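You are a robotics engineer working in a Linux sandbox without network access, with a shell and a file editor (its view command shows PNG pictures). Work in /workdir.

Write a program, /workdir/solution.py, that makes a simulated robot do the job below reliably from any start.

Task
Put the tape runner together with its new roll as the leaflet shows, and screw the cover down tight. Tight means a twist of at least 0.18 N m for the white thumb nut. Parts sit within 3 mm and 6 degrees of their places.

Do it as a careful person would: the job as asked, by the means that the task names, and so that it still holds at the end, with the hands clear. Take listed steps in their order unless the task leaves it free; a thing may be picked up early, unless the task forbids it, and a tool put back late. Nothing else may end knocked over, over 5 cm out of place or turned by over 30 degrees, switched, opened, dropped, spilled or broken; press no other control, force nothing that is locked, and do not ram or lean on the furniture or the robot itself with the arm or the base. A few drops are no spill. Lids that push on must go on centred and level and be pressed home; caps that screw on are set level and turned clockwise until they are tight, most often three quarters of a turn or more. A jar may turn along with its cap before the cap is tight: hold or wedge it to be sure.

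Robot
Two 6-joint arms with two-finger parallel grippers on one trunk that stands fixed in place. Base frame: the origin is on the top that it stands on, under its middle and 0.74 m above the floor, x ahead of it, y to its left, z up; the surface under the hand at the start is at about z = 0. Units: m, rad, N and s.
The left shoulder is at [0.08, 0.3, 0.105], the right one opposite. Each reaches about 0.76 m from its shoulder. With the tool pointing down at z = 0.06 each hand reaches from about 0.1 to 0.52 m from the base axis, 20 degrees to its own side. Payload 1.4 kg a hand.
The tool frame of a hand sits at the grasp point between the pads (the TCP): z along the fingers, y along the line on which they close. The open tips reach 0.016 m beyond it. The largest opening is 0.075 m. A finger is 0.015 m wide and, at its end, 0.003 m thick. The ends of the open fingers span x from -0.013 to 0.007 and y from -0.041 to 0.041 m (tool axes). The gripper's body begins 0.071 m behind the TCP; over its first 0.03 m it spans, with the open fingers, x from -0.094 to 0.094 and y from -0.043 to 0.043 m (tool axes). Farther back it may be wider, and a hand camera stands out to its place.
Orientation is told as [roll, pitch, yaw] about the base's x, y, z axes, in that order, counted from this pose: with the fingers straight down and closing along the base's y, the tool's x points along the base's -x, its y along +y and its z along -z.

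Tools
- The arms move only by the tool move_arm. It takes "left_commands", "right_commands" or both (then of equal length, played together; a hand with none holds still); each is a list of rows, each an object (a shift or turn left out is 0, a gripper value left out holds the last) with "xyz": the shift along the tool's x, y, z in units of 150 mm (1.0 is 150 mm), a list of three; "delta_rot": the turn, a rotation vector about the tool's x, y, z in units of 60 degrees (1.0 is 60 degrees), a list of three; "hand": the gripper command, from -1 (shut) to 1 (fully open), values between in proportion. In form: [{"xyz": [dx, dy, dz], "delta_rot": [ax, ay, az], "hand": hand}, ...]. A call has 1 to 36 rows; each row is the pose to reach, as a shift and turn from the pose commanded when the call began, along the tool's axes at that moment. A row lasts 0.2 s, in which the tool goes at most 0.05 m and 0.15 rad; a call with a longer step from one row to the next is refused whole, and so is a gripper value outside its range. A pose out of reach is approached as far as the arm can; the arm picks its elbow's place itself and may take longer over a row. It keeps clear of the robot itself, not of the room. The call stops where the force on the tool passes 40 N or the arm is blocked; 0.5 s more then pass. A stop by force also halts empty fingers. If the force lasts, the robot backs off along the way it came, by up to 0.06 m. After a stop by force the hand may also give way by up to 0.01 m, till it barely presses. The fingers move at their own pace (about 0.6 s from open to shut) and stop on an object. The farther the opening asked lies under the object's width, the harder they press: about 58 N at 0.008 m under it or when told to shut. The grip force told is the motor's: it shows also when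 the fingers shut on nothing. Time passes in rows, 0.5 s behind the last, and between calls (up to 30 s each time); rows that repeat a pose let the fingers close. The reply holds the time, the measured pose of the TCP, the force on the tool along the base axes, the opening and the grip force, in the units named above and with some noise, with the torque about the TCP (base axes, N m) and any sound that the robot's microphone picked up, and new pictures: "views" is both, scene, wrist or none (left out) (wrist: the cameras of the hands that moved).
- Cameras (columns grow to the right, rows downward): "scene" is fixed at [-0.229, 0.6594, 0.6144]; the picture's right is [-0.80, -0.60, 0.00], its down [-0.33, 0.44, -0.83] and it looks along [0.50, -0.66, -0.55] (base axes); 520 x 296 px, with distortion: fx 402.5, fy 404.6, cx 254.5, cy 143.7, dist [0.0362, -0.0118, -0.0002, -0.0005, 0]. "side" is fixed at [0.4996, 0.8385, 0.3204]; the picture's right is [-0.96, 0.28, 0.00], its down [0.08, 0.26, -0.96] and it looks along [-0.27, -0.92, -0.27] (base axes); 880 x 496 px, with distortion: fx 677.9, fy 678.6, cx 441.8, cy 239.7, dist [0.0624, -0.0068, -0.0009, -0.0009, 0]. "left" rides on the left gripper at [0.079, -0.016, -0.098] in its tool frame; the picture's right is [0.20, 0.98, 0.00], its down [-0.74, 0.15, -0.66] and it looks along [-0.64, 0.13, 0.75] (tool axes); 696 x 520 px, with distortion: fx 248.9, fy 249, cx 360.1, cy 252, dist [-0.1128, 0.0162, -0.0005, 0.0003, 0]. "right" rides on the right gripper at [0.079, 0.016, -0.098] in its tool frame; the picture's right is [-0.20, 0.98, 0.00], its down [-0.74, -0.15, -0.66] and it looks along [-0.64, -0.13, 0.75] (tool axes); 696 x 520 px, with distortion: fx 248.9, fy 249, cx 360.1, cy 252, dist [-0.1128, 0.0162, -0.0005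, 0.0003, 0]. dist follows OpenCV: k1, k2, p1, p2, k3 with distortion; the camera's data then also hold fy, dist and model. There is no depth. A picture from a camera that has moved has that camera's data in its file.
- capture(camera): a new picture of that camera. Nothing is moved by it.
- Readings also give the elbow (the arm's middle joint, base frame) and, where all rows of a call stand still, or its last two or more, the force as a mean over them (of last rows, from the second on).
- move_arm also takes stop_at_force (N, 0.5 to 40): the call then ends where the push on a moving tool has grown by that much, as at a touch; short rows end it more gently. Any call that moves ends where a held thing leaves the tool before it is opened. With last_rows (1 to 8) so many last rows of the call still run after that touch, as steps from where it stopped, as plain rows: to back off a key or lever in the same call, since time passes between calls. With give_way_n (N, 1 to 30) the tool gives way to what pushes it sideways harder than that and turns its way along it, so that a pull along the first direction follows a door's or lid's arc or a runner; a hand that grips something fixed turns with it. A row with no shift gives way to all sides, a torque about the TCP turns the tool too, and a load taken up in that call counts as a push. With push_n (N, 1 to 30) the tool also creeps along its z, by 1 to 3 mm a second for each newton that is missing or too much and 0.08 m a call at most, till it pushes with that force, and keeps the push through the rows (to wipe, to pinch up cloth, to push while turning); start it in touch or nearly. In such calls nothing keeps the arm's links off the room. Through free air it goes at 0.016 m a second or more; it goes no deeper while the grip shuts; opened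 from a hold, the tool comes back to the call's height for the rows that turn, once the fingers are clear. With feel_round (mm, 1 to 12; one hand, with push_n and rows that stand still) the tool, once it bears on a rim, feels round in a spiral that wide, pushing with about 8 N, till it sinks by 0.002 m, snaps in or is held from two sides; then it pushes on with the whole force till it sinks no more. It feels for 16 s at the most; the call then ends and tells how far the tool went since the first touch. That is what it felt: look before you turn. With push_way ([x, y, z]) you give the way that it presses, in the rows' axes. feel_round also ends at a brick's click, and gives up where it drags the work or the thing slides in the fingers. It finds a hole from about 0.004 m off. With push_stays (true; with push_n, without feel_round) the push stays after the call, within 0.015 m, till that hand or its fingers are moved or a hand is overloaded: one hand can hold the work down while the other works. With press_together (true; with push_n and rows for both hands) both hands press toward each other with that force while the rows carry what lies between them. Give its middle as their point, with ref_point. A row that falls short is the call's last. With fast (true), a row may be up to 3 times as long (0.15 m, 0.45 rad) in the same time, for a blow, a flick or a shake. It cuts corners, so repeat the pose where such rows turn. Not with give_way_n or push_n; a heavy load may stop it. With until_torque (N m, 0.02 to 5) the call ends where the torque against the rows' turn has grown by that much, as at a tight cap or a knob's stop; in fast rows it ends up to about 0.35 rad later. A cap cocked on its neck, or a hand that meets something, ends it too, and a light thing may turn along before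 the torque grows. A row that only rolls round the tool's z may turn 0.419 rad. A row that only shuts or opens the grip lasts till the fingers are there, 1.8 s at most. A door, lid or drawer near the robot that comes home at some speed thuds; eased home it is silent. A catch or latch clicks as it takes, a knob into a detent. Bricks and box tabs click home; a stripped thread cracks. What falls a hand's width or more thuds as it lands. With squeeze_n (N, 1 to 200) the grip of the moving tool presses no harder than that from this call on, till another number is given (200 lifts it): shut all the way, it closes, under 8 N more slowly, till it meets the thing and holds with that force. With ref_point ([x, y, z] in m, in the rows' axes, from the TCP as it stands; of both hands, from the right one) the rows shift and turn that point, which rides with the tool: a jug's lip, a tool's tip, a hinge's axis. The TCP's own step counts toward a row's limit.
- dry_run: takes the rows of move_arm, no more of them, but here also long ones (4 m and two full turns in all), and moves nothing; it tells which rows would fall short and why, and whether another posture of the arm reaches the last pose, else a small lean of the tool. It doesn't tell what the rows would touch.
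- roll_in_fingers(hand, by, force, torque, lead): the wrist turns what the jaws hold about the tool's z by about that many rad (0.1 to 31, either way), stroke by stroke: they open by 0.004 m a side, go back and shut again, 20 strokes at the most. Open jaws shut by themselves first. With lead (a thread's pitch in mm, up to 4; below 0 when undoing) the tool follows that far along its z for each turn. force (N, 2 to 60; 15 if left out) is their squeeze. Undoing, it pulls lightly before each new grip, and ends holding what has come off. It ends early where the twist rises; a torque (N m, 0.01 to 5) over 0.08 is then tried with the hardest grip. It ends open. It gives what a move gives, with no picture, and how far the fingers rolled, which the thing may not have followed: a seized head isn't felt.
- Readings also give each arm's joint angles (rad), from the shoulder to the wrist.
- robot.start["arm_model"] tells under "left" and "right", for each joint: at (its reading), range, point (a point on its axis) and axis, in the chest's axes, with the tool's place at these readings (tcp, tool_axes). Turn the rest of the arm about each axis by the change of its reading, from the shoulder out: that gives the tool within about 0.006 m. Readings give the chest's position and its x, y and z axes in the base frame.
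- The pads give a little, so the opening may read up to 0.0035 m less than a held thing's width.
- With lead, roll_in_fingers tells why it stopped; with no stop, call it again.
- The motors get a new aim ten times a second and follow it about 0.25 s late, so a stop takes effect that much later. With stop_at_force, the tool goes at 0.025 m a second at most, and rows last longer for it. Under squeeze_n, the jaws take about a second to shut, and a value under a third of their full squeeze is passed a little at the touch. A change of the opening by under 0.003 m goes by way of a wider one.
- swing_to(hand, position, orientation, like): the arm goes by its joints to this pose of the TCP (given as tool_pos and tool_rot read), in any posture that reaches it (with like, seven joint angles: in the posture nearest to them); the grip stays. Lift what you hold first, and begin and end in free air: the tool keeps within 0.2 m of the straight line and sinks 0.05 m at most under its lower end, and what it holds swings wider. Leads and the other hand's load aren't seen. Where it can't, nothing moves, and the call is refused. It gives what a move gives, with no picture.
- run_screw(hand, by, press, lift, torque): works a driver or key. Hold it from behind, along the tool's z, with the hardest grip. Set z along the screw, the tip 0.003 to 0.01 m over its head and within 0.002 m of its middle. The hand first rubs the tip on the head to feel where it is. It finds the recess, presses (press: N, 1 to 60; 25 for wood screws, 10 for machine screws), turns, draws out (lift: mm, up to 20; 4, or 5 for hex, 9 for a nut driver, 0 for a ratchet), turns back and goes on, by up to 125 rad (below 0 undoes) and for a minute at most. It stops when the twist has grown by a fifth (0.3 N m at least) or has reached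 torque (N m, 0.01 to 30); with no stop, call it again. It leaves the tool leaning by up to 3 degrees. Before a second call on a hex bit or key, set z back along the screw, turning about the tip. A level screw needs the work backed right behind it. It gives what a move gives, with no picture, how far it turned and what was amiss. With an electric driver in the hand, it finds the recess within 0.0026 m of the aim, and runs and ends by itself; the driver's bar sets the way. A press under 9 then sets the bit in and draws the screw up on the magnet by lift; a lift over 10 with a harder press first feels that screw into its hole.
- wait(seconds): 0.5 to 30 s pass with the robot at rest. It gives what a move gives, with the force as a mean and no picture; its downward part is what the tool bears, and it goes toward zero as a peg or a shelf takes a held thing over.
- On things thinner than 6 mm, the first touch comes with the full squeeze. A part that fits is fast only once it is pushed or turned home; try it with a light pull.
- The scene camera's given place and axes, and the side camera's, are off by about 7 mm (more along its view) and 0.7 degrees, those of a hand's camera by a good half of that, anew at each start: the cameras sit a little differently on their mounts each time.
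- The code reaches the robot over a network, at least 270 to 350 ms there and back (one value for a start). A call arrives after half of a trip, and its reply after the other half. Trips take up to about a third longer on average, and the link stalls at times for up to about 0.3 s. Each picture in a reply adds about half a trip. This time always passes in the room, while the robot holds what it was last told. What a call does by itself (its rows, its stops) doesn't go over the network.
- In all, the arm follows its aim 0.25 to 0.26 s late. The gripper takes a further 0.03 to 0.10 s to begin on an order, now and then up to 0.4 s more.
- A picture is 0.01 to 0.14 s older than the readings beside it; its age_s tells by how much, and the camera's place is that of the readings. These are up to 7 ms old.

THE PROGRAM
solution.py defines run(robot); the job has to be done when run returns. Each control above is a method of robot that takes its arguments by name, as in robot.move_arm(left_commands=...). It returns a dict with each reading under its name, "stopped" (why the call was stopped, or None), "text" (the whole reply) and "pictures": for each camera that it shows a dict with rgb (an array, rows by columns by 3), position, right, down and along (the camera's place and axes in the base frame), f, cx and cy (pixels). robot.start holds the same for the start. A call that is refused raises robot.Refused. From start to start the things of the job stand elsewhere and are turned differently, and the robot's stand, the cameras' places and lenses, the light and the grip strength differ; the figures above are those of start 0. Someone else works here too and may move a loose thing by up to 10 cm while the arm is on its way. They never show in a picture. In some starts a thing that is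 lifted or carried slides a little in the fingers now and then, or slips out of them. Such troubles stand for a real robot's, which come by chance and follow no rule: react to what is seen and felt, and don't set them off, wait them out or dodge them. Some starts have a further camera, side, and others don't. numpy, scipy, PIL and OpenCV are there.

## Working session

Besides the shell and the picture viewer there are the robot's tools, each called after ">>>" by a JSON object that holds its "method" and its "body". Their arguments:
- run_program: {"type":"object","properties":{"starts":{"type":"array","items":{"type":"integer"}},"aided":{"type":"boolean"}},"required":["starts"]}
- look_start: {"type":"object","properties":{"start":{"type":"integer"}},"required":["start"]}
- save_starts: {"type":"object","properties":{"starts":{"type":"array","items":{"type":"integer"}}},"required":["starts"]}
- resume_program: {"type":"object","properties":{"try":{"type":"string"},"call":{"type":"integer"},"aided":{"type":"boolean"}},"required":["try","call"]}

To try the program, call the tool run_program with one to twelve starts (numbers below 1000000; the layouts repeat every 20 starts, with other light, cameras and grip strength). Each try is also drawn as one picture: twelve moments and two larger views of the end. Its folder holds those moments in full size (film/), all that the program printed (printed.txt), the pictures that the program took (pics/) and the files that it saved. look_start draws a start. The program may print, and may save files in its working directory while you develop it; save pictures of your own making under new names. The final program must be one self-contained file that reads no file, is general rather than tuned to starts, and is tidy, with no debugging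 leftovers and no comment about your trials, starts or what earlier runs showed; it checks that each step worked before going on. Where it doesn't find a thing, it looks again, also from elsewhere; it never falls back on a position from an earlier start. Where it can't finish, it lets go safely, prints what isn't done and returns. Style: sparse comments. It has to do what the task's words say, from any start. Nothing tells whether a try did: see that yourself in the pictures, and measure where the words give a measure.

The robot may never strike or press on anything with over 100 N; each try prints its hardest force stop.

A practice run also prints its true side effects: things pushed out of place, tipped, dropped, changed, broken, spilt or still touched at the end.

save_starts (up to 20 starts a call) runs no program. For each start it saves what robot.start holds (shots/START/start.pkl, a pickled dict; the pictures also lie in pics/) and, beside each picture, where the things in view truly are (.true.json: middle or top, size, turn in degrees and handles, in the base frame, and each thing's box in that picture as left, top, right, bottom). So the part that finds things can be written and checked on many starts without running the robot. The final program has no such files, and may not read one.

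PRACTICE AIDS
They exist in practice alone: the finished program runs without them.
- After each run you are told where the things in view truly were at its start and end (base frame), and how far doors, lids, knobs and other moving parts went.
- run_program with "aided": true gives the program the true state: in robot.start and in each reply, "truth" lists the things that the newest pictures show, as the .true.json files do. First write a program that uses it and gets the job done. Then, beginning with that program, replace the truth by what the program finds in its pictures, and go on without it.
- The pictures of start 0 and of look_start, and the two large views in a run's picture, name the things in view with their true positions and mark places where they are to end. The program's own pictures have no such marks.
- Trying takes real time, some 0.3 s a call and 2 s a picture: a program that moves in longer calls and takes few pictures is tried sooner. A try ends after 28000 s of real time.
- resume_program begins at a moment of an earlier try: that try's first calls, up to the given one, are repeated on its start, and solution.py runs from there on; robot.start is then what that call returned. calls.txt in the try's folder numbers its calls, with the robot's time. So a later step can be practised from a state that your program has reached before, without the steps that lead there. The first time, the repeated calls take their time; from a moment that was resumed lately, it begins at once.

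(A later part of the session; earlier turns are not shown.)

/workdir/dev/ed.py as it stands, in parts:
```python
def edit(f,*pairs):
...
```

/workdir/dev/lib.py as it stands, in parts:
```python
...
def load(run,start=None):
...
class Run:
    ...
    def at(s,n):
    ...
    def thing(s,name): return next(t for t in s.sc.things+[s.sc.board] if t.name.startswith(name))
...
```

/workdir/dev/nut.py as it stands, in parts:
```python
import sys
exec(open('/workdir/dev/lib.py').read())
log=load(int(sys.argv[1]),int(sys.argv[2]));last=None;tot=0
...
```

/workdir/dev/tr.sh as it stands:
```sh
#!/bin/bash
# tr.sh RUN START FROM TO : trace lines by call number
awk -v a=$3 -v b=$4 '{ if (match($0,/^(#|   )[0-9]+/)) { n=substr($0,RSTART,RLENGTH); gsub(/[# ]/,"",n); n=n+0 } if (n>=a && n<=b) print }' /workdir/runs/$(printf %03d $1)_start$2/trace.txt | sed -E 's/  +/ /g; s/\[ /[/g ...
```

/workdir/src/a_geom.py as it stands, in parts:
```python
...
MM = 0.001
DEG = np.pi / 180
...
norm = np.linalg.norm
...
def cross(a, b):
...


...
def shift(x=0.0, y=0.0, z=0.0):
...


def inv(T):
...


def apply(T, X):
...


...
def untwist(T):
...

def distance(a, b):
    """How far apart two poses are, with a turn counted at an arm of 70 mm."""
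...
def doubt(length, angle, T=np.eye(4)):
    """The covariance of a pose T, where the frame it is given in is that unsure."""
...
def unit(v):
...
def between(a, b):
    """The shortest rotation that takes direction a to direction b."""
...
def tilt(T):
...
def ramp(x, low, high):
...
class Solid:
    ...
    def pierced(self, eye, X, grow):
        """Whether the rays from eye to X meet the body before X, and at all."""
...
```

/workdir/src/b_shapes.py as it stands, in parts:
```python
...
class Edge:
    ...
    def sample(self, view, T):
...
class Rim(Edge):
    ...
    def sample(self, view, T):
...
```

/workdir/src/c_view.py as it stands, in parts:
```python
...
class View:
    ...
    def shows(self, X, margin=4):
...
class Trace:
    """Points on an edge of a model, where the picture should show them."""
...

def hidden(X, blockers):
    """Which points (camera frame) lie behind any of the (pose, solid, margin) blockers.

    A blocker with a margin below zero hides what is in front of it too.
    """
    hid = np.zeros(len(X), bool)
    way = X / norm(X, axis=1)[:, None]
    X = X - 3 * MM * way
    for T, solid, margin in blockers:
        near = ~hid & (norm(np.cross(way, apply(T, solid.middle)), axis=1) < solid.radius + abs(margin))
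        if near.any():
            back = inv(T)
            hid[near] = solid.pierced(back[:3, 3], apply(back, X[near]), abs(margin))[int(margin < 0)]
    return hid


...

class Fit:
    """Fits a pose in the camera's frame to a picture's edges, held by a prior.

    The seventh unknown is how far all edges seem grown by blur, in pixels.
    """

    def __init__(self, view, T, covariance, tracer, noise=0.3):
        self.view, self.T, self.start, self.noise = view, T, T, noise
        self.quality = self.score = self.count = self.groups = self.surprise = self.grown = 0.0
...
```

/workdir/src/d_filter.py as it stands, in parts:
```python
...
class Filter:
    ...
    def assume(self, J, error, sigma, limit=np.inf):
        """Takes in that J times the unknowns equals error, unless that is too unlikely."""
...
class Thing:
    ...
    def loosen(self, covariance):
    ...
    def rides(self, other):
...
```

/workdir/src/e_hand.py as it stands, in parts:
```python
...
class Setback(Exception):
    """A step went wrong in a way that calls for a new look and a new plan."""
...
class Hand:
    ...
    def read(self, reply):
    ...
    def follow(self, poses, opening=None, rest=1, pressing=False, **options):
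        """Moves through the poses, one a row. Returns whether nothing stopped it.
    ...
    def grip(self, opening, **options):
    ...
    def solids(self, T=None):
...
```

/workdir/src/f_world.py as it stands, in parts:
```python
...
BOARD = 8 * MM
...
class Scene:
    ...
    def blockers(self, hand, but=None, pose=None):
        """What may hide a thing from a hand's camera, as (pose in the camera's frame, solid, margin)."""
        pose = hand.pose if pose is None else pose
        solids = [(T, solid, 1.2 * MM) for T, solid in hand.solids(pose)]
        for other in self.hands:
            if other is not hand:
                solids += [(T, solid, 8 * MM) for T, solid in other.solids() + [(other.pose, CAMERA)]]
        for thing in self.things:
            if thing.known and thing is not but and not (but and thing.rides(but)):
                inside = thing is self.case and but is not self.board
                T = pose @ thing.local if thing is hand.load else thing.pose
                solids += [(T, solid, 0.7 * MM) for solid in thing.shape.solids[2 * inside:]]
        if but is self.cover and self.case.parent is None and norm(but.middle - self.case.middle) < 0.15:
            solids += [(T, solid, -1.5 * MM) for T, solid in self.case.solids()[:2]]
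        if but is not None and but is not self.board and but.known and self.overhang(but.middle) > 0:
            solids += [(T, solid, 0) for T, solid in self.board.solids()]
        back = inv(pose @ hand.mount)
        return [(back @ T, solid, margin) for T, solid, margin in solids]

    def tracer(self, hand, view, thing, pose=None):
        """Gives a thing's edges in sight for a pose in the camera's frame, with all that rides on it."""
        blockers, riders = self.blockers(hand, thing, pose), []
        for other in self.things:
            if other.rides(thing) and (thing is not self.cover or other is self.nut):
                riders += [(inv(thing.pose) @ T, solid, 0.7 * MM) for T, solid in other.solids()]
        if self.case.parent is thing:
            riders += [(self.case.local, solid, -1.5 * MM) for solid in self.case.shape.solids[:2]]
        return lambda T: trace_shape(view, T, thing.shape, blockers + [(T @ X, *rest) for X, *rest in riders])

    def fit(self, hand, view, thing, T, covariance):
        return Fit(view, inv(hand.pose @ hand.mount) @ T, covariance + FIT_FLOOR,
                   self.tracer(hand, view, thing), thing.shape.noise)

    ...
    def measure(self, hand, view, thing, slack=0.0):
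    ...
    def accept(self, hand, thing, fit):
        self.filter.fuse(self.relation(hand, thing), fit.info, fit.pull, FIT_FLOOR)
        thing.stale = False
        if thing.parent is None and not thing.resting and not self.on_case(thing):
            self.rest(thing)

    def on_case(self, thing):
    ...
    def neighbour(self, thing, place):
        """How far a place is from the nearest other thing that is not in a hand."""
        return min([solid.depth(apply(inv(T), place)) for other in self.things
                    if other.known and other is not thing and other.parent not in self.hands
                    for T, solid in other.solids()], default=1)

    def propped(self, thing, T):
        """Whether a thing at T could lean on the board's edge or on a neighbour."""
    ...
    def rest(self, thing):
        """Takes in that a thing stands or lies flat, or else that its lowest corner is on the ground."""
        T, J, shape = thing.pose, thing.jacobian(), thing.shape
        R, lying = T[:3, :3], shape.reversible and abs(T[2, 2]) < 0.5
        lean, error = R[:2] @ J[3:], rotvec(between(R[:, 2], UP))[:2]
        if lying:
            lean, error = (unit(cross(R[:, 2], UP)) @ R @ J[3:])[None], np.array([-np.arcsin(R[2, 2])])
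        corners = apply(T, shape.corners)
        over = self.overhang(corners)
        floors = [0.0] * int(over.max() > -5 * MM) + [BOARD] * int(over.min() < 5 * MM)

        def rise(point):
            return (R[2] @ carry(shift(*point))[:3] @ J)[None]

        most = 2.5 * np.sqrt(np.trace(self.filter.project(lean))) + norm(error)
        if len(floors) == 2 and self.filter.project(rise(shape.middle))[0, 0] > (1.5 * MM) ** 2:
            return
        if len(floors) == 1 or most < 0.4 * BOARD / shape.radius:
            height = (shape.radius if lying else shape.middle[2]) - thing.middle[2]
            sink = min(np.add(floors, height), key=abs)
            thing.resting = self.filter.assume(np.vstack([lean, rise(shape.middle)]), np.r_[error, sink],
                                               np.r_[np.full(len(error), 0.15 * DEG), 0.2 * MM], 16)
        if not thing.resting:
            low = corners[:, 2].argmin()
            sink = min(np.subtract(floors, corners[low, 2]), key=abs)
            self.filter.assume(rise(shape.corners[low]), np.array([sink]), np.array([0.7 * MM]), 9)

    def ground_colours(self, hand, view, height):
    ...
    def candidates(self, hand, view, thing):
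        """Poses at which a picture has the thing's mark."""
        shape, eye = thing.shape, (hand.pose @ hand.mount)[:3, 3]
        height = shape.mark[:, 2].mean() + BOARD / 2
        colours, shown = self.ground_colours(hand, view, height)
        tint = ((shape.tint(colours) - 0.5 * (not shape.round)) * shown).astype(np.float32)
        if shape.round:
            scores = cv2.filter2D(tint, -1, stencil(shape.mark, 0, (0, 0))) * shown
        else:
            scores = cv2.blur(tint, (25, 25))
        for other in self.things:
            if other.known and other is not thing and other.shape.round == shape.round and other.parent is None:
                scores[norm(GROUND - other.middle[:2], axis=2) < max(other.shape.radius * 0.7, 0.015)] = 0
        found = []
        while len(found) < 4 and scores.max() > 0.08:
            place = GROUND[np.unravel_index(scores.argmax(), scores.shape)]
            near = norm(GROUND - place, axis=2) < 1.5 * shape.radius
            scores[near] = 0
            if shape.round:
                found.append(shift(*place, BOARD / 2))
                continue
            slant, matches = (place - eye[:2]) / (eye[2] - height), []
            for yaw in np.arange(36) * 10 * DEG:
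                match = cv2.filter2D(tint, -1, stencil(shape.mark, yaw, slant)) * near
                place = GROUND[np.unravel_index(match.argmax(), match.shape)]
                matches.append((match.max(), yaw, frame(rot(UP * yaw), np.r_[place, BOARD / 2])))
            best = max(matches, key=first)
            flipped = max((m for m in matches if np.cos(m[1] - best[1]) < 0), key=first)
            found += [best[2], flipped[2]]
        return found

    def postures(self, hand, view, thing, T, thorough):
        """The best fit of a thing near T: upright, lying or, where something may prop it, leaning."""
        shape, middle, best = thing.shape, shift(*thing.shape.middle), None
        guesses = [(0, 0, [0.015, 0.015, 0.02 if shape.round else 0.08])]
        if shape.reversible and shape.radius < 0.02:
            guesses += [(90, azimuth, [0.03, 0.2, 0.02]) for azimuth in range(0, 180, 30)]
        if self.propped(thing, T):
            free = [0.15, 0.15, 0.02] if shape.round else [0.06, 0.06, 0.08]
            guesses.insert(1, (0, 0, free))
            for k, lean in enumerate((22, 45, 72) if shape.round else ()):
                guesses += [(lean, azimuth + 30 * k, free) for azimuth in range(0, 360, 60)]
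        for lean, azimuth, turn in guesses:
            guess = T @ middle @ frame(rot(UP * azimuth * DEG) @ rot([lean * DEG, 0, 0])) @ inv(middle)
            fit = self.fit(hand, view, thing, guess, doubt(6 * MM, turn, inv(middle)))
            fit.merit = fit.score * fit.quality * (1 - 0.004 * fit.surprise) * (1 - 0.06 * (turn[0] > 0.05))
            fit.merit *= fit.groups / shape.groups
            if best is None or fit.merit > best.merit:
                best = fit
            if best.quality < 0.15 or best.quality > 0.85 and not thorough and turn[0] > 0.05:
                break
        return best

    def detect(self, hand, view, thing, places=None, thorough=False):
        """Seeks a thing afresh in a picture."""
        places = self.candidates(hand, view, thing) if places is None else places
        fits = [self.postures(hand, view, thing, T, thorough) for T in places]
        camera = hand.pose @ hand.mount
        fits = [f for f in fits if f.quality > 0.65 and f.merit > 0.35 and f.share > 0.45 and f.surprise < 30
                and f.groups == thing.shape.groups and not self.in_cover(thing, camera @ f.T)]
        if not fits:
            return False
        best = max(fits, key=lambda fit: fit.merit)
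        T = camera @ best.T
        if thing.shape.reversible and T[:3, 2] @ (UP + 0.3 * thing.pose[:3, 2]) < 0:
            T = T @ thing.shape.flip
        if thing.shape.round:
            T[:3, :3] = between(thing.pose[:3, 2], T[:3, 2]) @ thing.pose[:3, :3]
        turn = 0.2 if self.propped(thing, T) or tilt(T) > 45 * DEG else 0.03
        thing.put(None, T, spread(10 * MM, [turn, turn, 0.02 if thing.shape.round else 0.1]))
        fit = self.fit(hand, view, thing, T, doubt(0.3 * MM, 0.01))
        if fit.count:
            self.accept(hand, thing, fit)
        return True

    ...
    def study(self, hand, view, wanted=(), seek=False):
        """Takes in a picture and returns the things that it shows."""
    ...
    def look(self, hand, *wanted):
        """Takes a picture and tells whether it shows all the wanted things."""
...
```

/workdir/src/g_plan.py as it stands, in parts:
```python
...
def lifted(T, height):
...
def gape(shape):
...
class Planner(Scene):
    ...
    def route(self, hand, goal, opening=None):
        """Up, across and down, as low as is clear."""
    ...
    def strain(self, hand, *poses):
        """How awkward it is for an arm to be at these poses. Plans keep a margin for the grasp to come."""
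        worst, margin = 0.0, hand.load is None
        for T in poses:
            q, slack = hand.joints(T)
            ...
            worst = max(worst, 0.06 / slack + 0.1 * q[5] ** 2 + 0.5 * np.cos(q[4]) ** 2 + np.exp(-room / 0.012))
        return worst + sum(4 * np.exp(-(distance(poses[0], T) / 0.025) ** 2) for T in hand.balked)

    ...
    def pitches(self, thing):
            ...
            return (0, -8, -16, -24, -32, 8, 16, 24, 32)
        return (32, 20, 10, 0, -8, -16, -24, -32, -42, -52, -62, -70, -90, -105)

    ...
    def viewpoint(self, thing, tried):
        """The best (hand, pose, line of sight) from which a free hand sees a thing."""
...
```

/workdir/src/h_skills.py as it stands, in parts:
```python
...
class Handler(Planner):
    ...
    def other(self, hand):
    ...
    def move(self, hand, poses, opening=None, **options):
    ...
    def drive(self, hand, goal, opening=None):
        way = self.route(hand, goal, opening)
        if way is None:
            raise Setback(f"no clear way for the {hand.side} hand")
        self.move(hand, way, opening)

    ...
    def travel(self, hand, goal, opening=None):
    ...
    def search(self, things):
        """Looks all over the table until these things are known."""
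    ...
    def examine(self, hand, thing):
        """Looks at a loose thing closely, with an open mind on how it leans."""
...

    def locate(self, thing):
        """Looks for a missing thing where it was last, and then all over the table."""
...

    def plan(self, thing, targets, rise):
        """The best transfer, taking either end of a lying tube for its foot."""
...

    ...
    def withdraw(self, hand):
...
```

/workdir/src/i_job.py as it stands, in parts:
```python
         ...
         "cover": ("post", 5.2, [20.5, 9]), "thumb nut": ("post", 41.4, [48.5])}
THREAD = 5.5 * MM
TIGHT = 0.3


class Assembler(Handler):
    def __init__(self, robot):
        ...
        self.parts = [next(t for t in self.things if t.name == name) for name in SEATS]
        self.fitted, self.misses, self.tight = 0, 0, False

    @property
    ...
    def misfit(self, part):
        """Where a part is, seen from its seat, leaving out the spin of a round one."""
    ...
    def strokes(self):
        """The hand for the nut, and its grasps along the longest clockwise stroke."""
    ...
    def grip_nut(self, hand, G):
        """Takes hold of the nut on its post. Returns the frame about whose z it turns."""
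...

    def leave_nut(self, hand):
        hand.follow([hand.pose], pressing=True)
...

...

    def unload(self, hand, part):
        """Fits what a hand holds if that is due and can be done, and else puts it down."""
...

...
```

```bash
cd /workdir/dev; cp -r ../src /tmp/src_024; cat > /tmp/e.py <<'E'
import sys;sys.path.insert(0,'/workdir/dev')
from ed import *
between('c_view.py','def hidden(X, blockers)','class Fit:','''def hidden(X, blockers, or_before=False):
    """Which points (camera frame) lie behind any of the (pose, solid, margin) blockers, or before one."""
    hid = np.zeros(len(X), bool)
    way = X / norm(X, axis=1)[:, None]
    X = X - 3 * MM * way
    for T, solid, margin in blockers:
        near = ~hid & (norm(np.cross(way, apply(T, solid.middle)), axis=1) < solid.radius + margin)
        if near.any():
            back = inv(T)
            hid[near] = solid.pierced(back[:3, 3], apply(back, X[near]), margin)[int(or_before)]
    return hid


def trace_shape(view, T, shape, blockers, alike=()):
    """The shape's edges in sight, and the share of its telling edges that they make up.

    Its outline does not show against the solids that are alike in colour.
    """
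    eye = inv(T)[:3, 3]
    traces, possible, in_sight = [], 0, 0
    for edge in shape.edges:
        if edge.facing and edge.facing * unit(eye - edge.corners.mean(0))[2] < 0.2:
            continue
        points, tangents = edge.sample(view, T)
        if not len(points):
            continue
        X, backed = apply(T, points), np.zeros(len(points), bool)
        shown = (points[:, 2] >= edge.above) & ~hidden(X, alike if edge.telling == 1 else (), True)
        for solid in shape.solids:
            before, met = solid.pierced(eye, points, -0.15 * MM)
            shown &= ~before
            backed |= met
        clear = view.shows(X)
        clear[clear] = ~hidden(X[clear], blockers)
        for rule, where in ((edge.outer, ~backed), (edge.inner, backed)):
            if rule is None:
                continue
            use = shown & where & clear
            if edge.telling == 1:
                possible += (shown & where).sum()
                in_sight += use.sum()
            if use.any():
                traces.append(Trace(view, T, points[use], tangents[use], rule, edge.telling, edge.slop))
    return traces, in_sight / max(possible, 1)


''')
edit('f_world.py','''        if but is self.cover and self.case.parent is None and norm(but.middle - self.case.middle) < 0.15:
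            solids += [(T, solid, -1.5 * MM) for T, solid in self.case.solids()[:2]]
''','')
between('f_world.py','        blockers, riders = self.blockers(hand, thing, pose), []','    def fit(self','''        blockers, back = self.blockers(hand, thing, pose), inv((hand.pose if pose is None else pose) @ hand.mount)
        riders = [other for other in self.things if other.rides(thing)]
        if thing is self.cover and riders:
            riders = self.case.solids()[2:3] + self.nut.solids() * (self.nut in riders)
        else:
            riders = [placed for other in riders for placed in other.solids()]
        riders = [(inv(thing.pose) @ T, solid, 0.7 * MM) for T, solid in riders]
        alike = self.case.shape.solids[:2] if thing is self.cover and self.case.known else []

        def trace(T):
            case = T @ self.case.local if self.case.parent is thing else back @ self.case.pose
            return trace_shape(view, T, thing.shape, blockers + [(T @ X, *rest) for X, *rest in riders],
                               [(case, solid, 1.5 * MM) for solid in alike])

        return trace

''')
edit('f_world.py','''        thing.stale = False
        if thing.parent is None and not thing.resting and not self.on_case(thing):
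            self.rest(thing)
''','''        foot = self.case if self.case.parent is thing else thing
        if thing.parent is None and not thing.resting and not self.on_case(foot):
            thing.resting = self.rest(foot)
        # How a thing leans is not to be told from afar.
        thing.stale &= not thing.resting and norm(fit.T[:3, 3]) > 0.28
''',
'''                    if other.known and other is not thing and other.parent not in self.hands
''','''                    if other.known and other is not thing and not other.rides(thing) and other.parent not in self.hands
''',
'''        """Takes in that a thing stands or lies flat, or else that its lowest corner is on the ground."""''',
'''        """Takes in, and tells, whether a thing is flat on the ground or has only its lowest corner there."""''',
'''> (1.5 * MM) ** 2:
            return
''','''> (1.5 * MM) ** 2:
            return False
''',
'''            thing.resting = self.filter.assume(np.vstack([lean, rise(shape.middle)]), np.r_[error, sink],
                                               np.r_[np.full(len(error), 0.15 * DEG), 0.2 * MM], 16)
        if not thing.resting:
            low = corners[:, 2].argmin()
            sink = min(np.subtract(floors, corners[low, 2]), key=abs)
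            self.filter.assume(rise(shape.corners[low]), np.array([sink]), np.array([0.7 * MM]), 9)
''','''            if self.filter.assume(np.vstack([lean, rise(shape.middle)]), np.r_[error, sink],
                                  np.r_[np.full(len(error), 0.15 * DEG), 0.2 * MM], 16):
                return True
        low = corners[:, 2].argmin()
        sink = min(np.subtract(floors, corners[low, 2]), key=abs)
        self.filter.assume(rise(shape.corners[low]), np.array([sink]), np.array([0.7 * MM]), 9)
        return False
''',
'''        height = shape.mark[:, 2].mean() + BOARD / 2
''','''        floor = thing.pose[2, 3] if self.case.parent is thing else BOARD / 2
        height = shape.mark[:, 2].mean() + floor
''','shift(*place, BOARD / 2)','shift(*place, floor)','np.r_[place, BOARD / 2]','np.r_[place, floor]',
'''        if self.propped(thing, T):
            return doubt(4 * MM, [turn''','''        if not thing.resting and self.propped(thing, T):
            return doubt(4 * MM, [turn''',
'''        fit = self.fit(hand, view, thing, T, doubt(0.3 * MM, 0.01))
''','''        fit, thing.stale = self.fit(hand, view, thing, T, doubt(0.3 * MM, 0.01)), True
''')
edit('g_plan.py','return (32, 20, 10, 0, -8,','return (56, 44, 32, 20, 10, 0, -8,',
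'''        return worst + sum(4 * np.exp(-(distance(poses[0], T) / 0.025) ** 2) for T in hand.balked)''',
'''        return worst + sum(4 * np.exp(-(min(distance(T, end) for T in poses) / 0.025) ** 2) for end in hand.balked)''')
edit('h_skills.py','''        way = self.route(hand, goal, opening)
        if way is None:
''','''        if opening and opening < hand.opening - 0.01:
            hand.grip(opening)
        way = self.route(hand, goal, opening)
        if way is None:
            hand.balked.append(goal)
''')
between('h_skills.py','    def locate(self','    def plan(self','''    def inspect(self, thing):
        """Looks from a few sides at where a thing was last, unless it is known well."""
        tried = []
        while thing.local[:3, 3].any() and len(tried) < 3 and (thing.stale or not thing.known):
            hand, pose, way = self.viewpoint(thing, tried)
            if hand is None:
                break
            tried.append(way)
            self.travel(hand, pose)
            self.examine(hand, thing)

    def locate(self, thing):
        """Makes sure of where a thing is, looking all over the table if it has gone."""
        self.inspect(thing)
        if thing.stale or not thing.known:
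            thing.known = False
            self.search([thing])
            if not thing.known:
                raise Setback(f"the {thing.name} is not to be found")
            self.inspect(thing)
            thing.stale = False

''')
edit('i_job.py','''THREAD = 5.5 * MM
TIGHT = 0.3
''','''THREAD = 5.5 * MM
# The twist to reach beyond that of running down (N m), and the push that keeps the runner from turning along (N).
TIGHT, PUSH = 0.31, 22
''',
'''        self.fitted, self.misses, self.tight = 0, 0, False
''','''        self.fitted, self.misses, self.tight, self.running = 0, 0, False, [0.05]
''')
between('i_job.py','    def leave_nut(self','    def unload(self','''    def leave_nut(self, hand, moved=np.zeros(2)):
        hand.follow([hand.pose], pressing=True)
        hand.grip(gape(self.nut.shape))
        self.cover.local = shift(*moved) @ self.cover.local
        self.cover.loosen(doubt([1.5 * MM, 1.5 * MM, 0], [0, 0, 0.04 + norm(moved) / 0.05]))
        self.nut.loosen(doubt([0.2 * MM, 0.2 * MM, 0.6 * MM], [0.01, 0.01, 0]))
        self.nut.stale = self.cover.stale = True

    def nut_down(self):
        return self.misfit(self.nut)[2, 3] < 2.2 * MM - THREAD

    def run_nut(self, hand, poses, depth, torque):
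        if hand.follow([lifted(T, -depth) for T in poses], pressing=True, until_torque=torque):
            self.running.append(hand.torque[2])

    def snug(self, hand, poses):
        """Bears on the nut and turns it, in small steps once it gets stiff. Returns whether it got tight."""
        depth, free, twists = 8 * MM, hand.force[2], []
        for k, T in enumerate(poses[:1] + poses):
            if not hand.follow([lifted(T, -depth)], rest=3, pressing=True):
                break
            depth = min(depth + np.clip((PUSH - hand.force[2] + free) / 2500, -3 * MM, 4 * MM), 16 * MM)
            twists.append(hand.torque[2] - np.median(self.running))
            twist_now, sliding = np.mean(twists[-2:]), norm((hand.pose - T)[:2, 3]) > 6 * MM
            if k > 2 and twist_now > TIGHT - 0.06 * sliding:
                print(f"The thumb nut takes {twist_now:.2f} N m more than in running down.")
                return True
            if sliding:
                break
            if k == 3 and twist_now < 0.08:
                self.run_nut(hand, poses[k:], depth, 0.25)
                break
        return False

    def tighten(self):
        """Runs the nut down stroke by stroke until it is tight."""
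        self.locate(self.cover)
        hand, grasps = self.strokes()
        self.travel(hand, shift(*self.nut.pose[:3, 3]) @ grasps[0] @ shift(z=-0.02), gape(self.nut.shape))
        for _ in range(11 * 48 // (len(grasps) - 1)):
            axis = self.grip_nut(hand, grasps[0])
            poses, gripped = [axis @ G for G in grasps], hand.pose @ inv(grasps[0])
            if self.nut_down():
                self.tight = self.snug(hand, poses)
            else:
                self.run_nut(hand, poses[:1] + poses, 4 * MM, 0.4)
            done = np.argmin([norm(hand.pose[:3, :3] - G[:3, :3]) for G in grasps])
            moved = (hand.pose @ inv(grasps[done]) - gripped)[:2, 3]
            moved *= ramp(norm(moved), 3 * MM, 6 * MM)
            self.leave_nut(hand, moved)
            if self.tight:
                break
            self.move(hand, [shift(*moved) @ T for T in poses[done::-1]], rest=2)
        self.withdraw(hand)
        self.look(hand, self.nut, self.cover)
        self.tight &= self.nut_down()
        if not self.tight:
            raise Setback("the thumb nut is not down and tight")

''')
E
python /tmp/e.py; cd ..; sed -n 1,110p src/a_geom.py
```

```text
"""Assembles the tape runner as its leaflet shows and screws the cover down.

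Outlines of the parts, the board and the fingers are fitted to the hand cameras'
pictures. A Kalman filter joins the fits with the arms' readings, so that it learns
where the hands truly are, and every move is aimed and checked by it.
"""
from functools import partial
from itertools import product
from operator import itemgetter

import cv2
import numpy as np
from scipy.linalg import block_diag
from scipy.spatial import ConvexHull
from scipy.spatial.distance import cdist
from scipy.spatial.transform import Rotation

MM = 0.001
DEG = np.pi / 180
UP = np.array([0.0, 0.0, 1.0])
TOOL_DOWN = np.diag([-1.0, 1.0, -1.0])
norm = np.linalg.norm
first = itemgetter(0)


# ---------------------------------------------------------------- geometry

def rot(vector):
    return cv2.Rodrigues(np.asarray(vector, float))[0]


def rotvec(R):
    return Rotation.from_matrix(R).as_rotvec()


def orthogonal(axes):
    return Rotation.from_matrix(np.transpose(axes)).as_matrix()


def cross(a, b):
    return np.array([a[1] * b[2] - a[2] * b[1], a[2] * b[0] - a[0] * b[2], a[0] * b[1] - a[1] * b[0]])


def frame(R=np.eye(3), p=(0, 0, 0)):
    T = np.eye(4)
    T[:3, :3], T[:3, 3] = R, p
    return T


def shift(x=0.0, y=0.0, z=0.0):
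    return frame(p=(x, y, z))


def inv(T):
    return frame(T[:3, :3].T, -T[:3, :3].T @ T[:3, 3])


def apply(T, X):
    return np.asarray(X) @ T[:3, :3].T + T[:3, 3]


def twist(x):
    return frame(rot(x[3:6]), x[:3])


def untwist(T):
    return np.r_[T[:3, 3], rotvec(T[:3, :3])]


def distance(a, b):
    """How far apart two poses are, with a turn counted at an arm of 70 mm."""
    move = untwist(inv(a) @ b)
    return max(norm(move[:3]), 0.07 * norm(move[3:]))


def carry(T):
    """Turns a small twist of a frame into the twist of what rides on it at T."""
    J = np.zeros((6, 6))
    J[:3, :3] = J[3:, 3:] = T[:3, :3].T
    J[:3, 3:] = T[:3, :3].T @ np.cross(np.eye(3), T[:3, 3]).T
    return J


def spread(length, angle):
    return np.r_[np.broadcast_to(length, 3), np.broadcast_to(angle, 3)]


def doubt(length, angle, T=np.eye(4)):
    """The covariance of a pose T, where the frame it is given in is that unsure."""
    return carry(T) @ np.diag(spread(length, angle) ** 2) @ carry(T).T


def unit(v):
    return np.asarray(v, float) / (norm(v) + 1e-12)


def wrap(angle):
    return (angle + np.pi) % (2 * np.pi) - np.pi


def heading(v):
    return np.arctan2(v[1], v[0])


def angle_about(axis, a, b):
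    return np.arctan2(cross(a, b) @ axis, a @ b - (a @ axis) * (b @ axis))


def between(a, b):
    """The shortest rotation that takes direction a to direction b."""
```

```bash
cd /workdir/dev; export OMP_NUM_THREADS=1; cat > t_redetect.py <<'E'
# re-detect the runner (open or closed) from scratch in recorded pictures
from lib import *
import sys,time
np.set_printoptions(precision=1,suppress=True,linewidth=200)
run=int(sys.argv[1])
for s in sys.argv[2:]:
    R=Run(run,int(s));ns=[n for n in R.states if isinstance(n,int) and n>10]
    for n in ns[::max(1,len(ns)//14)]+ns[-3:]:
        sc,h,v=R.at(n)
        t=sc.base
        if not sc.fitted or not t.known: continue
        sc.study(h,v,[t]);f=sc.measure(h,v,t);T0=t.pose.copy();d=norm(f.T[:3,3])
        t.local=shift(.06,.05)@t.local;t.known=False
        ok=sc.detect(h,v,t);e=untwist(inv(T0)@t.pose)
        print(s,n,t.name,sc.fitted,'load',h.load and h.load.name,f'q{f.quality:.2f} sh{f.share:.2f} g{f.groups} d{d:.2f}',ok,*( (e[:3]*1000,e[3:]/DEG,t.resting,t.stale) if ok else ()))
E
python t_redetect.py 24 66 62 > /tmp/o1 & python t_redetect.py 24 69 67 > /tmp/o2; wait; cat /tmp/o1 /tmp/o2
cat > /tmp/t.py <<'E'
exec(open('/workdir/dev/lib.py').read())
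np.set_printoptions(precision=2,suppress=True)
R=Run(24,69)
sc,h,v=R.at(169);T0=sc.case.pose.copy()
print(sc.study(h,v,[sc.cover,sc.case]) and 1, tilt(sc.case.pose)/DEG, untwist(inv(T0)@sc.case.pose)*1000, sc.measure(h,v,sc.case).quality)
E
python /tmp/t.py
```

```text
66 54 case 1 load large wheel q0.97 sh0.77 g2 d0.18 True [-0.1  0.2 -0.2] [-0. -0. -0.] True False
66 75 case 2 load None q0.93 sh0.91 g2 d0.19 True [ 0.1  0.3 -0.2] [-0.  0. -0.] True False
66 92 case 3 load tape roll q0.97 sh0.66 g2 d0.16 False
66 114 case 4 load guide roller q0.92 sh0.61 g2 d0.23 True [ 0.2 -0.2 -0.4] [-0.1 -0.1 -0. ] True False
66 133 case 5 load nose roller q0.98 sh0.51 g1 d0.25 False
66 153 case 6 load cover q1.00 sh0.05 g1 d0.23 False
66 171 cover 7 load None q0.90 sh0.58 g2 d0.24 True [-1.9 -0.9 -0.4] [-0.2 -0.1  0.5] True False
66 191 cover 8 load None q0.98 sh0.73 g2 d0.19 True [-0.2  0.  -0.2] [ 0.  -0.1  0.1] True False
66 238 cover 8 load None q0.97 sh0.70 g2 d0.17 True [-0.1  0.  -0.2] [ 0.  -0.3 -0. ] True False
66 292 cover 8 load None q0.97 sh0.68 g2 d0.17 True [-0.1  0.1 -0.2] [ 0.1 -0.3 -0. ] True False
66 373 cover 8 load None q0.99 sh1.00 g2 d0.24 True [-0. -0. -0.] [-0.  0. -0.] False False
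62 43 case 1 load None q0.00 sh0.00 g0.0 d0.40 False
62 60 case 1 load None q0.99 sh0.76 g2 d0.18 True [-0.2  0.  -0.2] [ 0. -0. -0.] True False
62 77 case 2 load None q0.96 sh0.93 g2 d0.21 True [ 0.3  0.3 -0.2] [-0. -0.  0.] True False
62 90 case 3 load tape roll q1.00 sh0.73 g2 d0.19 True [ 0.1 -0.  -0.2] [-0.  -0.1  0.1] True False
62 105 case 4 load None q0.88 sh0.62 g2 d0.26 True [ 0.3 -0.3 -0.4] [ 0.  -0.1  0.2] True False
62 121 case 5 load None q0.00 sh0.00 g0.0 d0.28 False
62 136 case 5 load nose roller q0.99 sh0.55 g2 d0.24 False
62 153 case 6 load cover q0.00 sh0.00 g0.0 d0.19 False
62 167 case 6 load None q1.00 sh0.00 g1 d0.19 False
62 180 cover 7 load thumb nut q0.98 sh0.84 g2 d0.18 True [-0.1 -0.2 -0.1] [-0. -0.  0.] True False
62 208 cover 8 load None q0.99 sh0.66 g2 d0.18 False
62 251 cover 8 load None q0.99 sh0.65 g2 d0.18 False
62 295 cover 8 load None q0.07 sh0.61 g2 d0.18 True [-0.3  0.4 -0.3] [ -0.   -0.1 -33.5] True False
62 316 cover 8 load None q0.99 sh0.79 g2 d0.20 True [-0.  -0.1  0. ] [-0.   0.   0.1] True False
62 319 cover 8 load None q0.95 sh0.70 g2 d0.17 True [-0.1 -0.3  0.1] [0.  0.  0.1] True False
62 328 cover 8 load None q0.99 sh0.78 g2 d0.21 True [-0.  -0.1  0.1] [ 0.   0.1 -0. ] True False
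69 62 case 1 load large wheel q0.95 sh0.78 g2 d0.20 False
69 89 case 2 load None q0.97 sh0.94 g2 d0.18 True [-0.   0.1 -0.3] [-0.   0.   0.1] True False
69 111 case 3 load tape roll q0.96 sh0.67 g2 d0.16 True [-0.2  0.2 -0.3] [-0.1  0.   0.1] True False
69 136 case 4 load guide roller q0.88 sh0.62 g2 d0.23 True [ 0.6 -1.   5.5] [-1.2  0.4  0.1] False False
69 163 case 6 load None q0.92 sh0.42 g2 d0.22 False
69 185 case 6 load cover q0.74 sh0.10 g1 d0.22 False
69 205 case 6 load cover q0.85 sh0.16 g1 d0.21 False
69 225 case 6 load cover q0.82 sh0.11 g1 d0.22 False
69 248 case 6 load cover q0.54 sh0.15 g2 d0.22 False
69 268 case 6 load cover q0.68 sh0.13 g2 d0.22 False
69 288 case 6 load cover q0.79 sh0.12 g1 d0.22 False
69 308 case 6 load cover q0.83 sh0.13 g1 d0.22 False
69 331 case 6 load cover q0.66 sh0.17 g2 d0.23 False
69 335 case 6 load cover q0.62 sh0.19 g1 d0.22 False
69 337 case 6 load cover q0.31 sh0.16 g2 d0.21 False
69 341 case 6 load None q0.32 sh0.15 g2 d0.25 False
67 52 case 1 load None q0.00 sh0.00 g0.0 d0.29 False
67 72 case 2 load spool q0.99 sh0.75 g2 d0.16 False
67 88 case 2 load spool q0.98 sh0.83 g2 d0.15 False
67 107 case 3 load tape roll q0.99 sh0.64 g1 d0.17 False
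67 128 case 4 load guide roller q0.98 sh0.73 g2 d0.23 False
67 153 case 5 load None q1.00 sh0.10 g1 d0.35 False
67 173 case 5 load None q0.00 sh0.00 g0.0 d0.36 False
67 193 case 6 load None q0.83 sh0.64 g2 d0.33 False
67 214 case 6 load None q0.88 sh0.11 g2 d0.24 False
67 232 cover 7 load thumb nut q0.98 sh0.72 g2 d0.17 True [ 0.1  0.3 -0.2] [-0.2 -0.  -0.2] True False
67 275 cover 8 load None q0.99 sh0.76 g2 d0.17 True [-0.1 -0.  -0.2] [-0.1  0.  -0. ] True False
67 328 cover 8 load None q0.99 sh0.72 g2 d0.17 True [-0.1  0.  -0.2] [-0.1  0.  -0.1] True False
67 371 cover 8 load None q0.99 sh0.72 g2 d0.19 True [-0.   0.  -0.1] [-0. -0. -0.] True False
67 371 cover 8 load None q0.99 sh0.72 g2 d0.19 True [-0.   0.  -0.1] [-0. -0. -0.] True False
67 374 cover 8 load None q0.98 sh0.67 g2 d0.17 True [-0. -0. -0.] [-0.1 -0.  -0.1] True False
67 383 cover 8 load None q0.99 sh0.74 g2 d0.20 True [-0.  0. -0.] [-0.1 -0.  -0. ] True False
1 0.08808254532274869 [-1.92 -0.71 -0.    0.06  0.02 -6.49] 0.8105354774538488
```

```bash
cd /workdir/dev; export OMP_NUM_THREADS=1; cat > jumps.py <<'E'
from lib import *
import sys
for d in sorted(glob.glob('/workdir/runs/0[12]*_start*/log.pkl')):
    if int(d.split('/')[3][:3])<19: continue
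    log=pickle.load(open(d,'rb'));last={}
    for n,l in enumerate(log):
        if not l or not l[2].get('truth'): continue
        r=l[2]
        if 'left_tool_pos' in r: hands=np.array([r['left_tool_pos'],r['right_tool_pos']])
        for t in r['truth']:
            if 'centre' not in t: continue
            c=np.array(t['centre']);o=last.get(t['name'])
            if o is not None and norm(c-o[0])>.012 and norm(hands-c,axis=1).min()>.07 and c[2]<.06 and o[0][2]<.06: print(d.split('/')[3],t['name'],o[1],'->',n,o[0],c)
            last[t['name']]=(c,n)
E
python jumps.py
```

```text
019_start40 black nose roller 374 -> 375 [0.3 0.1 0. ] [0.3 0.1 0. ]
019_start40 green guide roller 374 -> 375 [0.3 0.1 0. ] [0.3 0.1 0. ]
023_start47 tape runner case 0 -> 154 [0.3 0.1 0. ] [0.3 0.  0. ]
023_start47 large drive wheel 0 -> 154 [0.4 0.3 0. ] [0.3 0.1 0. ]
023_start47 small drive wheel 0 -> 154 [0.2 0.3 0. ] [0.3 0.  0. ]
023_start47 new tape roll 0 -> 154 [0.3 0.2 0. ] [0.3 0.1 0. ]
023_start47 red winding spool 0 -> 154 [0.3 0.3 0. ] [0.3 0.  0. ]
023_start47 green guide roller 0 -> 154 [ 0.4 -0.1  0. ] [ 0.3 -0.   0. ]
023_start47 white thumb nut 0 -> 154 [ 0.3 -0.2  0. ] [ 0.4 -0.2  0. ]
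024_start62 black nose roller 290 -> 291 [0.2 0.1 0. ] [0.3 0.1 0. ]
024_start62 green guide roller 290 -> 291 [0.3 0.  0. ] [0.3 0.1 0. ]
024_start62 black nose roller 300 -> 301 [0.3 0.1 0. ] [0.3 0.1 0. ]
024_start62 black nose roller 301 -> 302 [0.3 0.1 0. ] [0.3 0.1 0. ]
024_start62 black nose roller 302 -> 303 [0.3 0.1 0. ] [0.3 0.1 0. ]
024_start62 black nose roller 305 -> 306 [0.4 0.1 0. ] [0.4 0.  0. ]
024_start63 small drive wheel 21 -> 22 [0.3 0.1 0. ] [0.4 0.1 0. ]
024_start65 black nose roller 153 -> 154 [ 0.2 -0.2  0. ] [ 0.2 -0.2  0. ]
024_start66 black nose roller 311 -> 312 [ 0.2 -0.   0. ] [ 0.2 -0.   0. ]
024_start66 green guide roller 311 -> 312 [ 0.2 -0.   0. ] [0.2 0.  0. ]
024_start66 black nose roller 312 -> 313 [ 0.2 -0.   0. ] [ 0.2 -0.   0. ]
024_start66 black nose roller 313 -> 314 [ 0.2 -0.   0. ] [0.2 0.  0. ]
024_start66 black nose roller 314 -> 315 [0.2 0.  0. ] [0.2 0.  0. ]
024_start66 green guide roller 314 -> 315 [0.2 0.  0. ] [0.2 0.  0. ]
024_start66 black nose roller 360 -> 361 [0.2 0.  0. ] [0.2 0.  0. ]
024_start66 black nose roller 362 -> 363 [0.2 0.  0. ] [0.2 0.1 0. ]
024_start66 green guide roller 362 -> 363 [0.2 0.1 0. ] [0.2 0.1 0. ]
024_start66 black nose roller 363 -> 364 [0.2 0.1 0. ] [0.2 0.1 0. ]
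024_start66 black nose roller 364 -> 365 [0.2 0.1 0. ] [0.2 0.1 0. ]
024_start66 green guide roller 364 -> 365 [0.2 0.1 0. ] [0.2 0.1 0. ]
024_start66 black nose roller 365 -> 366 [0.2 0.1 0. ] [0.2 0.1 0. ]
024_start66 green guide roller 365 -> 366 [0.2 0.1 0. ] [0.2 0.1 0. ]
024_start66 black nose roller 366 -> 367 [0.2 0.1 0. ] [0.2 0.1 0. ]
024_start67 black nose roller 144 -> 145 [ 0.2 -0.3  0. ] [ 0.2 -0.3  0. ]
024_start67 black nose roller 345 -> 346 [ 0.2 -0.   0. ] [0.2 0.  0. ]
024_start67 green guide roller 345 -> 346 [ 0.2 -0.   0. ] [0.2 0.  0. ]
024_start77 black nose roller 335 -> 336 [ 0.2 -0.1  0. ] [ 0.2 -0.   0. ]
024_start77 green guide roller 335 -> 336 [ 0.2 -0.   0. ] [ 0.2 -0.   0. ]
```

```bash
cd /workdir/dev; ./tr.sh 24 63 15 50 200; ./tr.sh 24 65 145 175 200
```

```text
 15 grip (0,) -> 5.0 F[0.6 -0.6 0.9] 
#15 hold left case
#15 step
#15 put_down left .
 16 mv l n20 at [265. 50. 50.] short [-1.4 -0.7 -0.8] [0.2 -0.2 -0.4] F[-0.8 -0.2 0.8] T0.01 w5.0 
 17 see case True q0.98 sc0.71 sh0.78 su0 d[-0.2 0.2 -0.4] [-0.1 -0.2 -0.1] tilt0.5 
 18 mv l n4 at [264. 49. 38.] short [-0.6 1. -1.9] [0.4 -0.2 -0.1] F[1.5 -0.3 0.1] T0.01 w5.0 
#18 release left .
 19 grip (0.016,) -> 15.8 F[-0.4 0.5 -0.4] 
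 20 mv l n4 at [263. 49. 77.] short [0.4 0.3 -0.] [-0. -0. -0.] F[-0.3 -1.1 -0.8] T-0.02 w15.8 
 21 see case True q0.83 sc0.68 sh0.82 su1 d[0.6 0. 0.8] [-0.3 0.2 -0.1] tilt0.1r 
#21 step
#21 take_part small wheel
#21 take small wheel . 0.0292
 plan small wheel cost0.8 left pitch -0->0 yaw -39->-44 to [265. 47. 13.] 2.2s
 22 mv l n6 at [324. 75. 77.] short [0.2 1.5 -1.6] [0.4 0.4 0.5] F[-2.5 1.4 -0.4] T0.01 w31.8 
 23 see small wheel False q0.02 sc0.00 sh1.00 su0 d[0. 0. 0.] [0. 0. 0.] tilt0.2r 
 24 mv l n5 at [366. 91. 60.] short [0.4 0.7 0.6] [0.1 -0. 0.1] F[-1.7 0.6 -0.3] T-0.02 w31.8 
 26 mv l n20 at [328. 52. 51.] short [-0.9 -2.3 1.4] [-0.4 -0.5 -0.6] F[2. -1.5 0.] T0.03 w31.8 
 27 detect small wheel [398. 56. 20.] tilt0.1r
 plan small wheel cost1.0 left pitch -8->-8 yaw -38->-43 to [265. 47. 13.] 1.9s
 28 mv l n15 at [389. 58. 74.] short [1. 3.9 -0.3] [0.1 0.2 0.8] F[1.4 -0.7 0.3] T-0.02 w31.8 
 29 see small wheel True q0.92 sc0.65 sh1.00 su4 d[-0.6 0. 0.] [-0. -0.1 -0.] tilt0.1r 
#29 pick left small wheel [-3. 2. 27.]
 30 mv l n2 at [394. 61. 54.] short [-0.8 -1. -1.1] [0.1 -0. -0.2] F[-0.8 0.4 0.5] T-0.04 w31.8 
 31 see small wheel True q0.95 sc0.68 sh0.96 su1 d[-0.1 -0. 0.] [-0. -0. 0.] tilt0.2r 
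 32 mv l n2 at [395. 60. 35.] short [0.1 -1. -0.1] [0.1 -0.1 -0.] F[-0.5 0.4 1.3] T0.00 w31.8 
 33 see small wheel True q0.93 sc0.67 sh0.80 su0 d[-0.1 -0. 0.] [-0. -0. 0.] tilt0.2r 
 34 mv l n1 at [394. 60. 33.] short [1.2 -1.4 1.4] [-0.1 -0.1 -0.] F[2.7 -1.5 0.6] T-0.01 w31.8 
 35 mv l n1 at [395. 59. 34.] short [0.4 -0.6 0.8] [-0. 0. -0.] F[-0.8 1.9 -1.4] T0.00 w31.8 
 36 grip (0,) -> 14.9 F[0. 0.8 0.2] 
#36 hold left small wheel
#36 step
#36 fit_part left
#36 present left [265. 48. 13.]
 37 mv l n13 at [263. 50. 70.] short [-1.8 0.7 -1.4] [-0.1 -0.1 0.1] F[-0.4 -0.7 1.] T0.00 w14.9 misfit [-1. -1.6 30.6] [0.3 -0.2 0.]
 38 see case True q0.92 sc0.69 sh0.73 su2 d[-0.1 -0. -0.1] [0. 0. 0.] tilt0.1r 
 38 see small wheel True q0.95 sc0.63 sh0.65 su1 d[-0.5 0.1 -0.1] [-0.1 -0.4 0.7] tilt0.3 misfit [-0.7 -2.2 31.2] [-0. 0.1 0.]
#38 line_up left 0.0242
 39 mv l n2 at [262. 51. 64.] short [-1.7 0.2 -1.] [0.1 0.1 0.] F[-0.6 0.2 -0.1] T-0.02 w14.9 misfit [-0.6 -1.6 25.2] [-0. 0.2 0.]
 40 see case True q0.94 sc0.72 sh0.75 su1 d[-0. -0. -0.1] [0. 0. 0.] tilt0.1r 
 40 see small wheel True q0.97 sc0.63 sh0.64 su0 d[-0. 0. 0.] [-0. -0.1 0.6] tilt0.3 misfit [-0.1 -1.7 25.2] [-0.1 0.1 0.]
 41 mv l n1 at [261. 51. 63.] short [-0.1 -0.6 0.4] [-0. 0. 0.] F[1.5 0.1 -0.4] T-0.03 w14.9 misfit [0.6 -0.2 23.8] [-0. -0. 0.]
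 42 see case True q0.95 sc0.73 sh0.75 su0 d[-0. -0. -0.1] [0. 0. 0.] tilt0.1r 
 42 see small wheel True q0.96 sc0.63 sh0.64 su0 d[-0. 0. 0.] [0. -0. 0.3] tilt0.1 misfit [0.9 -0.4 23.7] [-0.1 -0. 0.]
 43 mv l n5 at [260. 50. 52.] short [0.6 1. 1.2] [-0. 0.2 0.] F[0. 0.9 0.8] T0.01 w14.9 misfit [-0.9 0.7 13.1] [-0.2 0. 0.]
 44 see case True q0.93 sc0.70 sh0.83 su0 d[0. -0. -0.1] [0. 0. 0.] tilt0.1r 
 44 see small wheel True q0.95 sc0.59 sh0.64 su0 d[0. 0. -0.] [-0. -0. 0.1] tilt0.4 misfit [-0.7 0. 13.3] [-0.4 0. 0.]
 45 mv l n7 at [261. 50. 39.] short [-0.2 0.4 0.1] [0. 0.4 0.] F[-0.3 -0.4 1.3] T-0.04 w14.9 misfit [-0.5 -0.3 -0.6] [-0.4 0.1 0.]
#45 release left .
 46 grip (0.026000000000000002,) -> 25.9 F[-0.5 1. 0.2] 
 47 mv l n4 at [256. 54. 78.] short [1.2 -0. 0.3] [-0. -0. 0.3] F[0. -0.5 -0.5] T-0.05 w25.9 
 48 see case True q0.97 sc0.74 sh0.94 su0 d[0. -0. -0.1] [0. 0. 0.] tilt0.1r 
 48 see small wheel True q0.99 sc0.68 sh1.00 su1 d[0.6 -0.4 -0.5] [-0.2 -0.8 0.1] tilt1.3 misfit [-0.1 0.3 -0.2] [-1. 0.6 0.]
#48 step
#48 step
#48 take_part large wheel
#48 take large wheel . 0.0513
 plan large wheel cost1.2 left pitch -8->-8 yaw -1->-51 to [273. -2. 14.] 1.1s
 49 mv l n13 at [460. 274. 73.] short [0.5 -0.2 1.7] [0.1 0.3 -0.3] F[-1.4 0.7 -1.5] T0.01 w39.6 
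 50 see large wheel True q0.93 sc0.64 sh0.96 su1 d[0. -0. -0.2] [-0.1 -0.1 0.] tilt0.3r 
#50 pick left large wheel [-4. 0. 27.]
 145 see case True q0.97 sc0.69 sh0.75 su2 d[-0. 0.1 -0.] [-0. -0. 0.] tilt0.1r 
 145 see guide roller True q0.82 sc0.49 sh1.00 su0 d[0.6 -0.1 -0.] [0.4 -0.4 -0.1] tilt0.5 misfit [0. 0.1 0.6] [-0.5 0.1 0.]
#145 step
#145 step
#145 take_part nose roller
#145 take nose roller . 0.0298
 plan nose roller cost1.5 right pitch -8->-8 yaw -8->77 to [220. 100. 13.] 1.8s
 146 mv r n12 at [167. -203. 72.] short [1.4 -1.8 -0.4] [-0.5 -0.2 -0.2] F[0.3 0.3 -0.4] T0.02 w34.1 
 147 see nose roller True q1.00 sc0.69 sh1.00 su1 d[-0. -0.2 -0.2] [0. 0. 0.] tilt0.1r 
#147 pick right nose roller [-4. 1. 25.]
 148 mv r n3 at [170. -205. 50.] short [0.8 -0.4 0.] [-0.4 -0.1 0.2] F[-0.4 0.3 0.6] T-0.02 w34.1 
 149 see nose roller True q1.00 sc0.66 sh1.00 su8 d[-0.3 -0.5 -0.5] [0.1 0. -0.1] tilt0.1r 
 150 mv r n2 at [172. -206. 32.] short [1.5 -0.7 -0.1] [-0.2 0. 0.5] F[0.4 -0.2 1.2] T-0.06 w34.1 
 151 see nose roller True q1.00 sc0.65 sh1.00 su3 d[0. -0.3 -0.4] [0.1 0. -0.1] tilt0.1r 
 152 mv r n1 at [173. -206. 31.] short [0.5 -0.2 0.9] [-0.2 0.1 0.4] F[-0.5 1.1 1.6] T-0.04 w34.1 
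 153 grip (0,) -> 16.6 F[0.2 0.3 0.4] 
#153 hold right nose roller
#153 step
#153 fit_part right
#153 present right [220. 100. 13.]
 154 mv r n20 at [233. -81. 111.] short [-14.4 177.8 -45.4] [0.3 0.3 46.6] F[2.1 1.4 1.1] T0.00 w0.0 stopped in row 12 (right hand): the held thing left the tool
Setback: the right hand was stopped: stopped in row 12 (right hand): the held thing left the tool
#154 recover left
 155 mv l n1 at [220. 338. 140.] short [0.5 0.2 0.3] [0.1 -0. 0.1] F[-0.3 0.1 0.8] T0.04 w64.6 
#155 recover right
 156 grip (0,) -> 0.0 F[1. 1.3 0.6] 
The nose roller has slipped out.
#156 release right .
 157 grip (0.028000000000000004,) -> 28.0 F[1. 1.8 0.1] 
 158 mv r n1 at [231. -84. 111.] short [0.7 0.9 0.4] [0.1 -0.1 -0.1] F[1.1 1.4 1.7] T0.02 w28.0 
#158 step
 159 mv r n4 at [285. -90. 49.] short [0.9 3.4 -0.7] [0.4 -0. -0.] F[-1.1 -0.8 0.3] T0.00 w28.0 
 160 detect nose roller [205. -171. 18.] tilt0.0r
#160 take_part nose roller
#160 take nose roller . 0.0298
 plan nose roller cost1.2 right pitch -8->-8 yaw 10->71 to [220. 100. 13.] 1.9s
 161 mv r n5 at [194. -171. 73.] short [1.6 -1.1 -0.9] [-0.1 -0.8 0.] F[0.6 1.2 0.8] T0.02 w33.8 
 162 see nose roller True q1.00 sc0.76 sh1.00 su0 d[0.1 -0.2 0.] [0. -0. 0.] tilt0.0r 
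#162 pick right nose roller [-3. 2. 25.]
 163 mv r n2 at [198. -171. 51.] short [1.2 -0.5 -0.8] [-0.2 -0.1 0.2] F[0.4 0.1 0.7] T0.00 w33.8 
 164 see nose roller True q1.00 sc0.68 sh1.00 su1 d[0.1 -0.2 -0.1] [0. -0. -0.] tilt0.1r 
 165 mv r n2 at [200. -171. 33.] short [1.4 -0.6 -0.5] [-0.1 -0. 0.2] F[-0.5 0.5 1.3] T0.00 w33.8 
 166 see nose roller True q1.00 sc0.69 sh1.00 su0 d[-0. -0.1 -0.] [0. -0. 0.] tilt0.1r 
 167 mv r n1 at [200. -171. 33.] short [1.3 -0.3 -0.5] [-0.2 0.1 0.2] F[-0.6 -0.5 0.5] T-0.01 w33.8 
 168 mv r n1 at [200. -171. 33.] short [1.3 -0.2 -0.4] [-0.2 0.1 0.2] F[-0.7 0.7 0.9] T0.00 w33.8 
 169 grip (0,) -> 16.8 F[0.1 0.8 0.7] 
#169 hold right nose roller
#169 step
#169 fit_part right
#169 present right [220. 100. 13.]
 170 mv r n17 at [218. 96. 67.] short [0.2 0.8 -0.5] [0.4 0.3 0.3] F[-0.2 0. 1.] T0.00 w16.8 misfit [-1. 0.2 30.2] [-0.2 0.5 0.]
 171 see case True q0.99 sc0.68 sh0.47 su1 d[0. 0.1 -0.] [0. -0. 0.1] tilt0.1r 
 171 see nose roller True q1.00 sc0.54 sh0.43 su1 d[-0.6 -0.1 -0.2] [0.1 -0.2 0.1] tilt0.9 misfit [-1.8 -1.4 29.5] [-0.5 0.6 0.]
#171 line_up right 0.0248
 172 mv r n2 at [219. 95. 61.] short [-0.5 0.7 0.2] [0.4 0.2 -0.1] F[0.3 1.8 0.5] T0.02 w16.7 misfit [-1. -0.4 24.6] [-0.2 0.4 0.]
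 173 see case True q0.99 sc0.69 sh0.40 su1 d[-0. 0.1 -0.1] [-0. -0. 0.] tilt0.1r 
 173 see nose roller True q1.00 sc0.53 sh0.41 su0 d[-0.1 -0. 0.1] [0.1 0. 0.1] tilt0.7 misfit [-1.4 -0.4 23.8] [-0.2 0.6 0.]
 174 mv r n1 at [219. 95. 60.] short [-0.9 0.7 1.2] [0.4 0.3 -0.] F[0.9 3.1 0.7] T0.01 w16.8 misfit [-1. -0.8 23.6] [-0.3 0.4 0.]
 175 see case True q0.99 sc0.70 sh0.39 su0 d[-0. 0. -0.] [-0. -0. -0.] tilt0.1r 
 175 see nose roller True q1.00 sc0.50 sh0.41 su0 d[-0. -0. 0.1] [0. 0. 0.1] tilt0.7 misfit [-1. -0.8 23.] [-0.3 0.5 0.]
```

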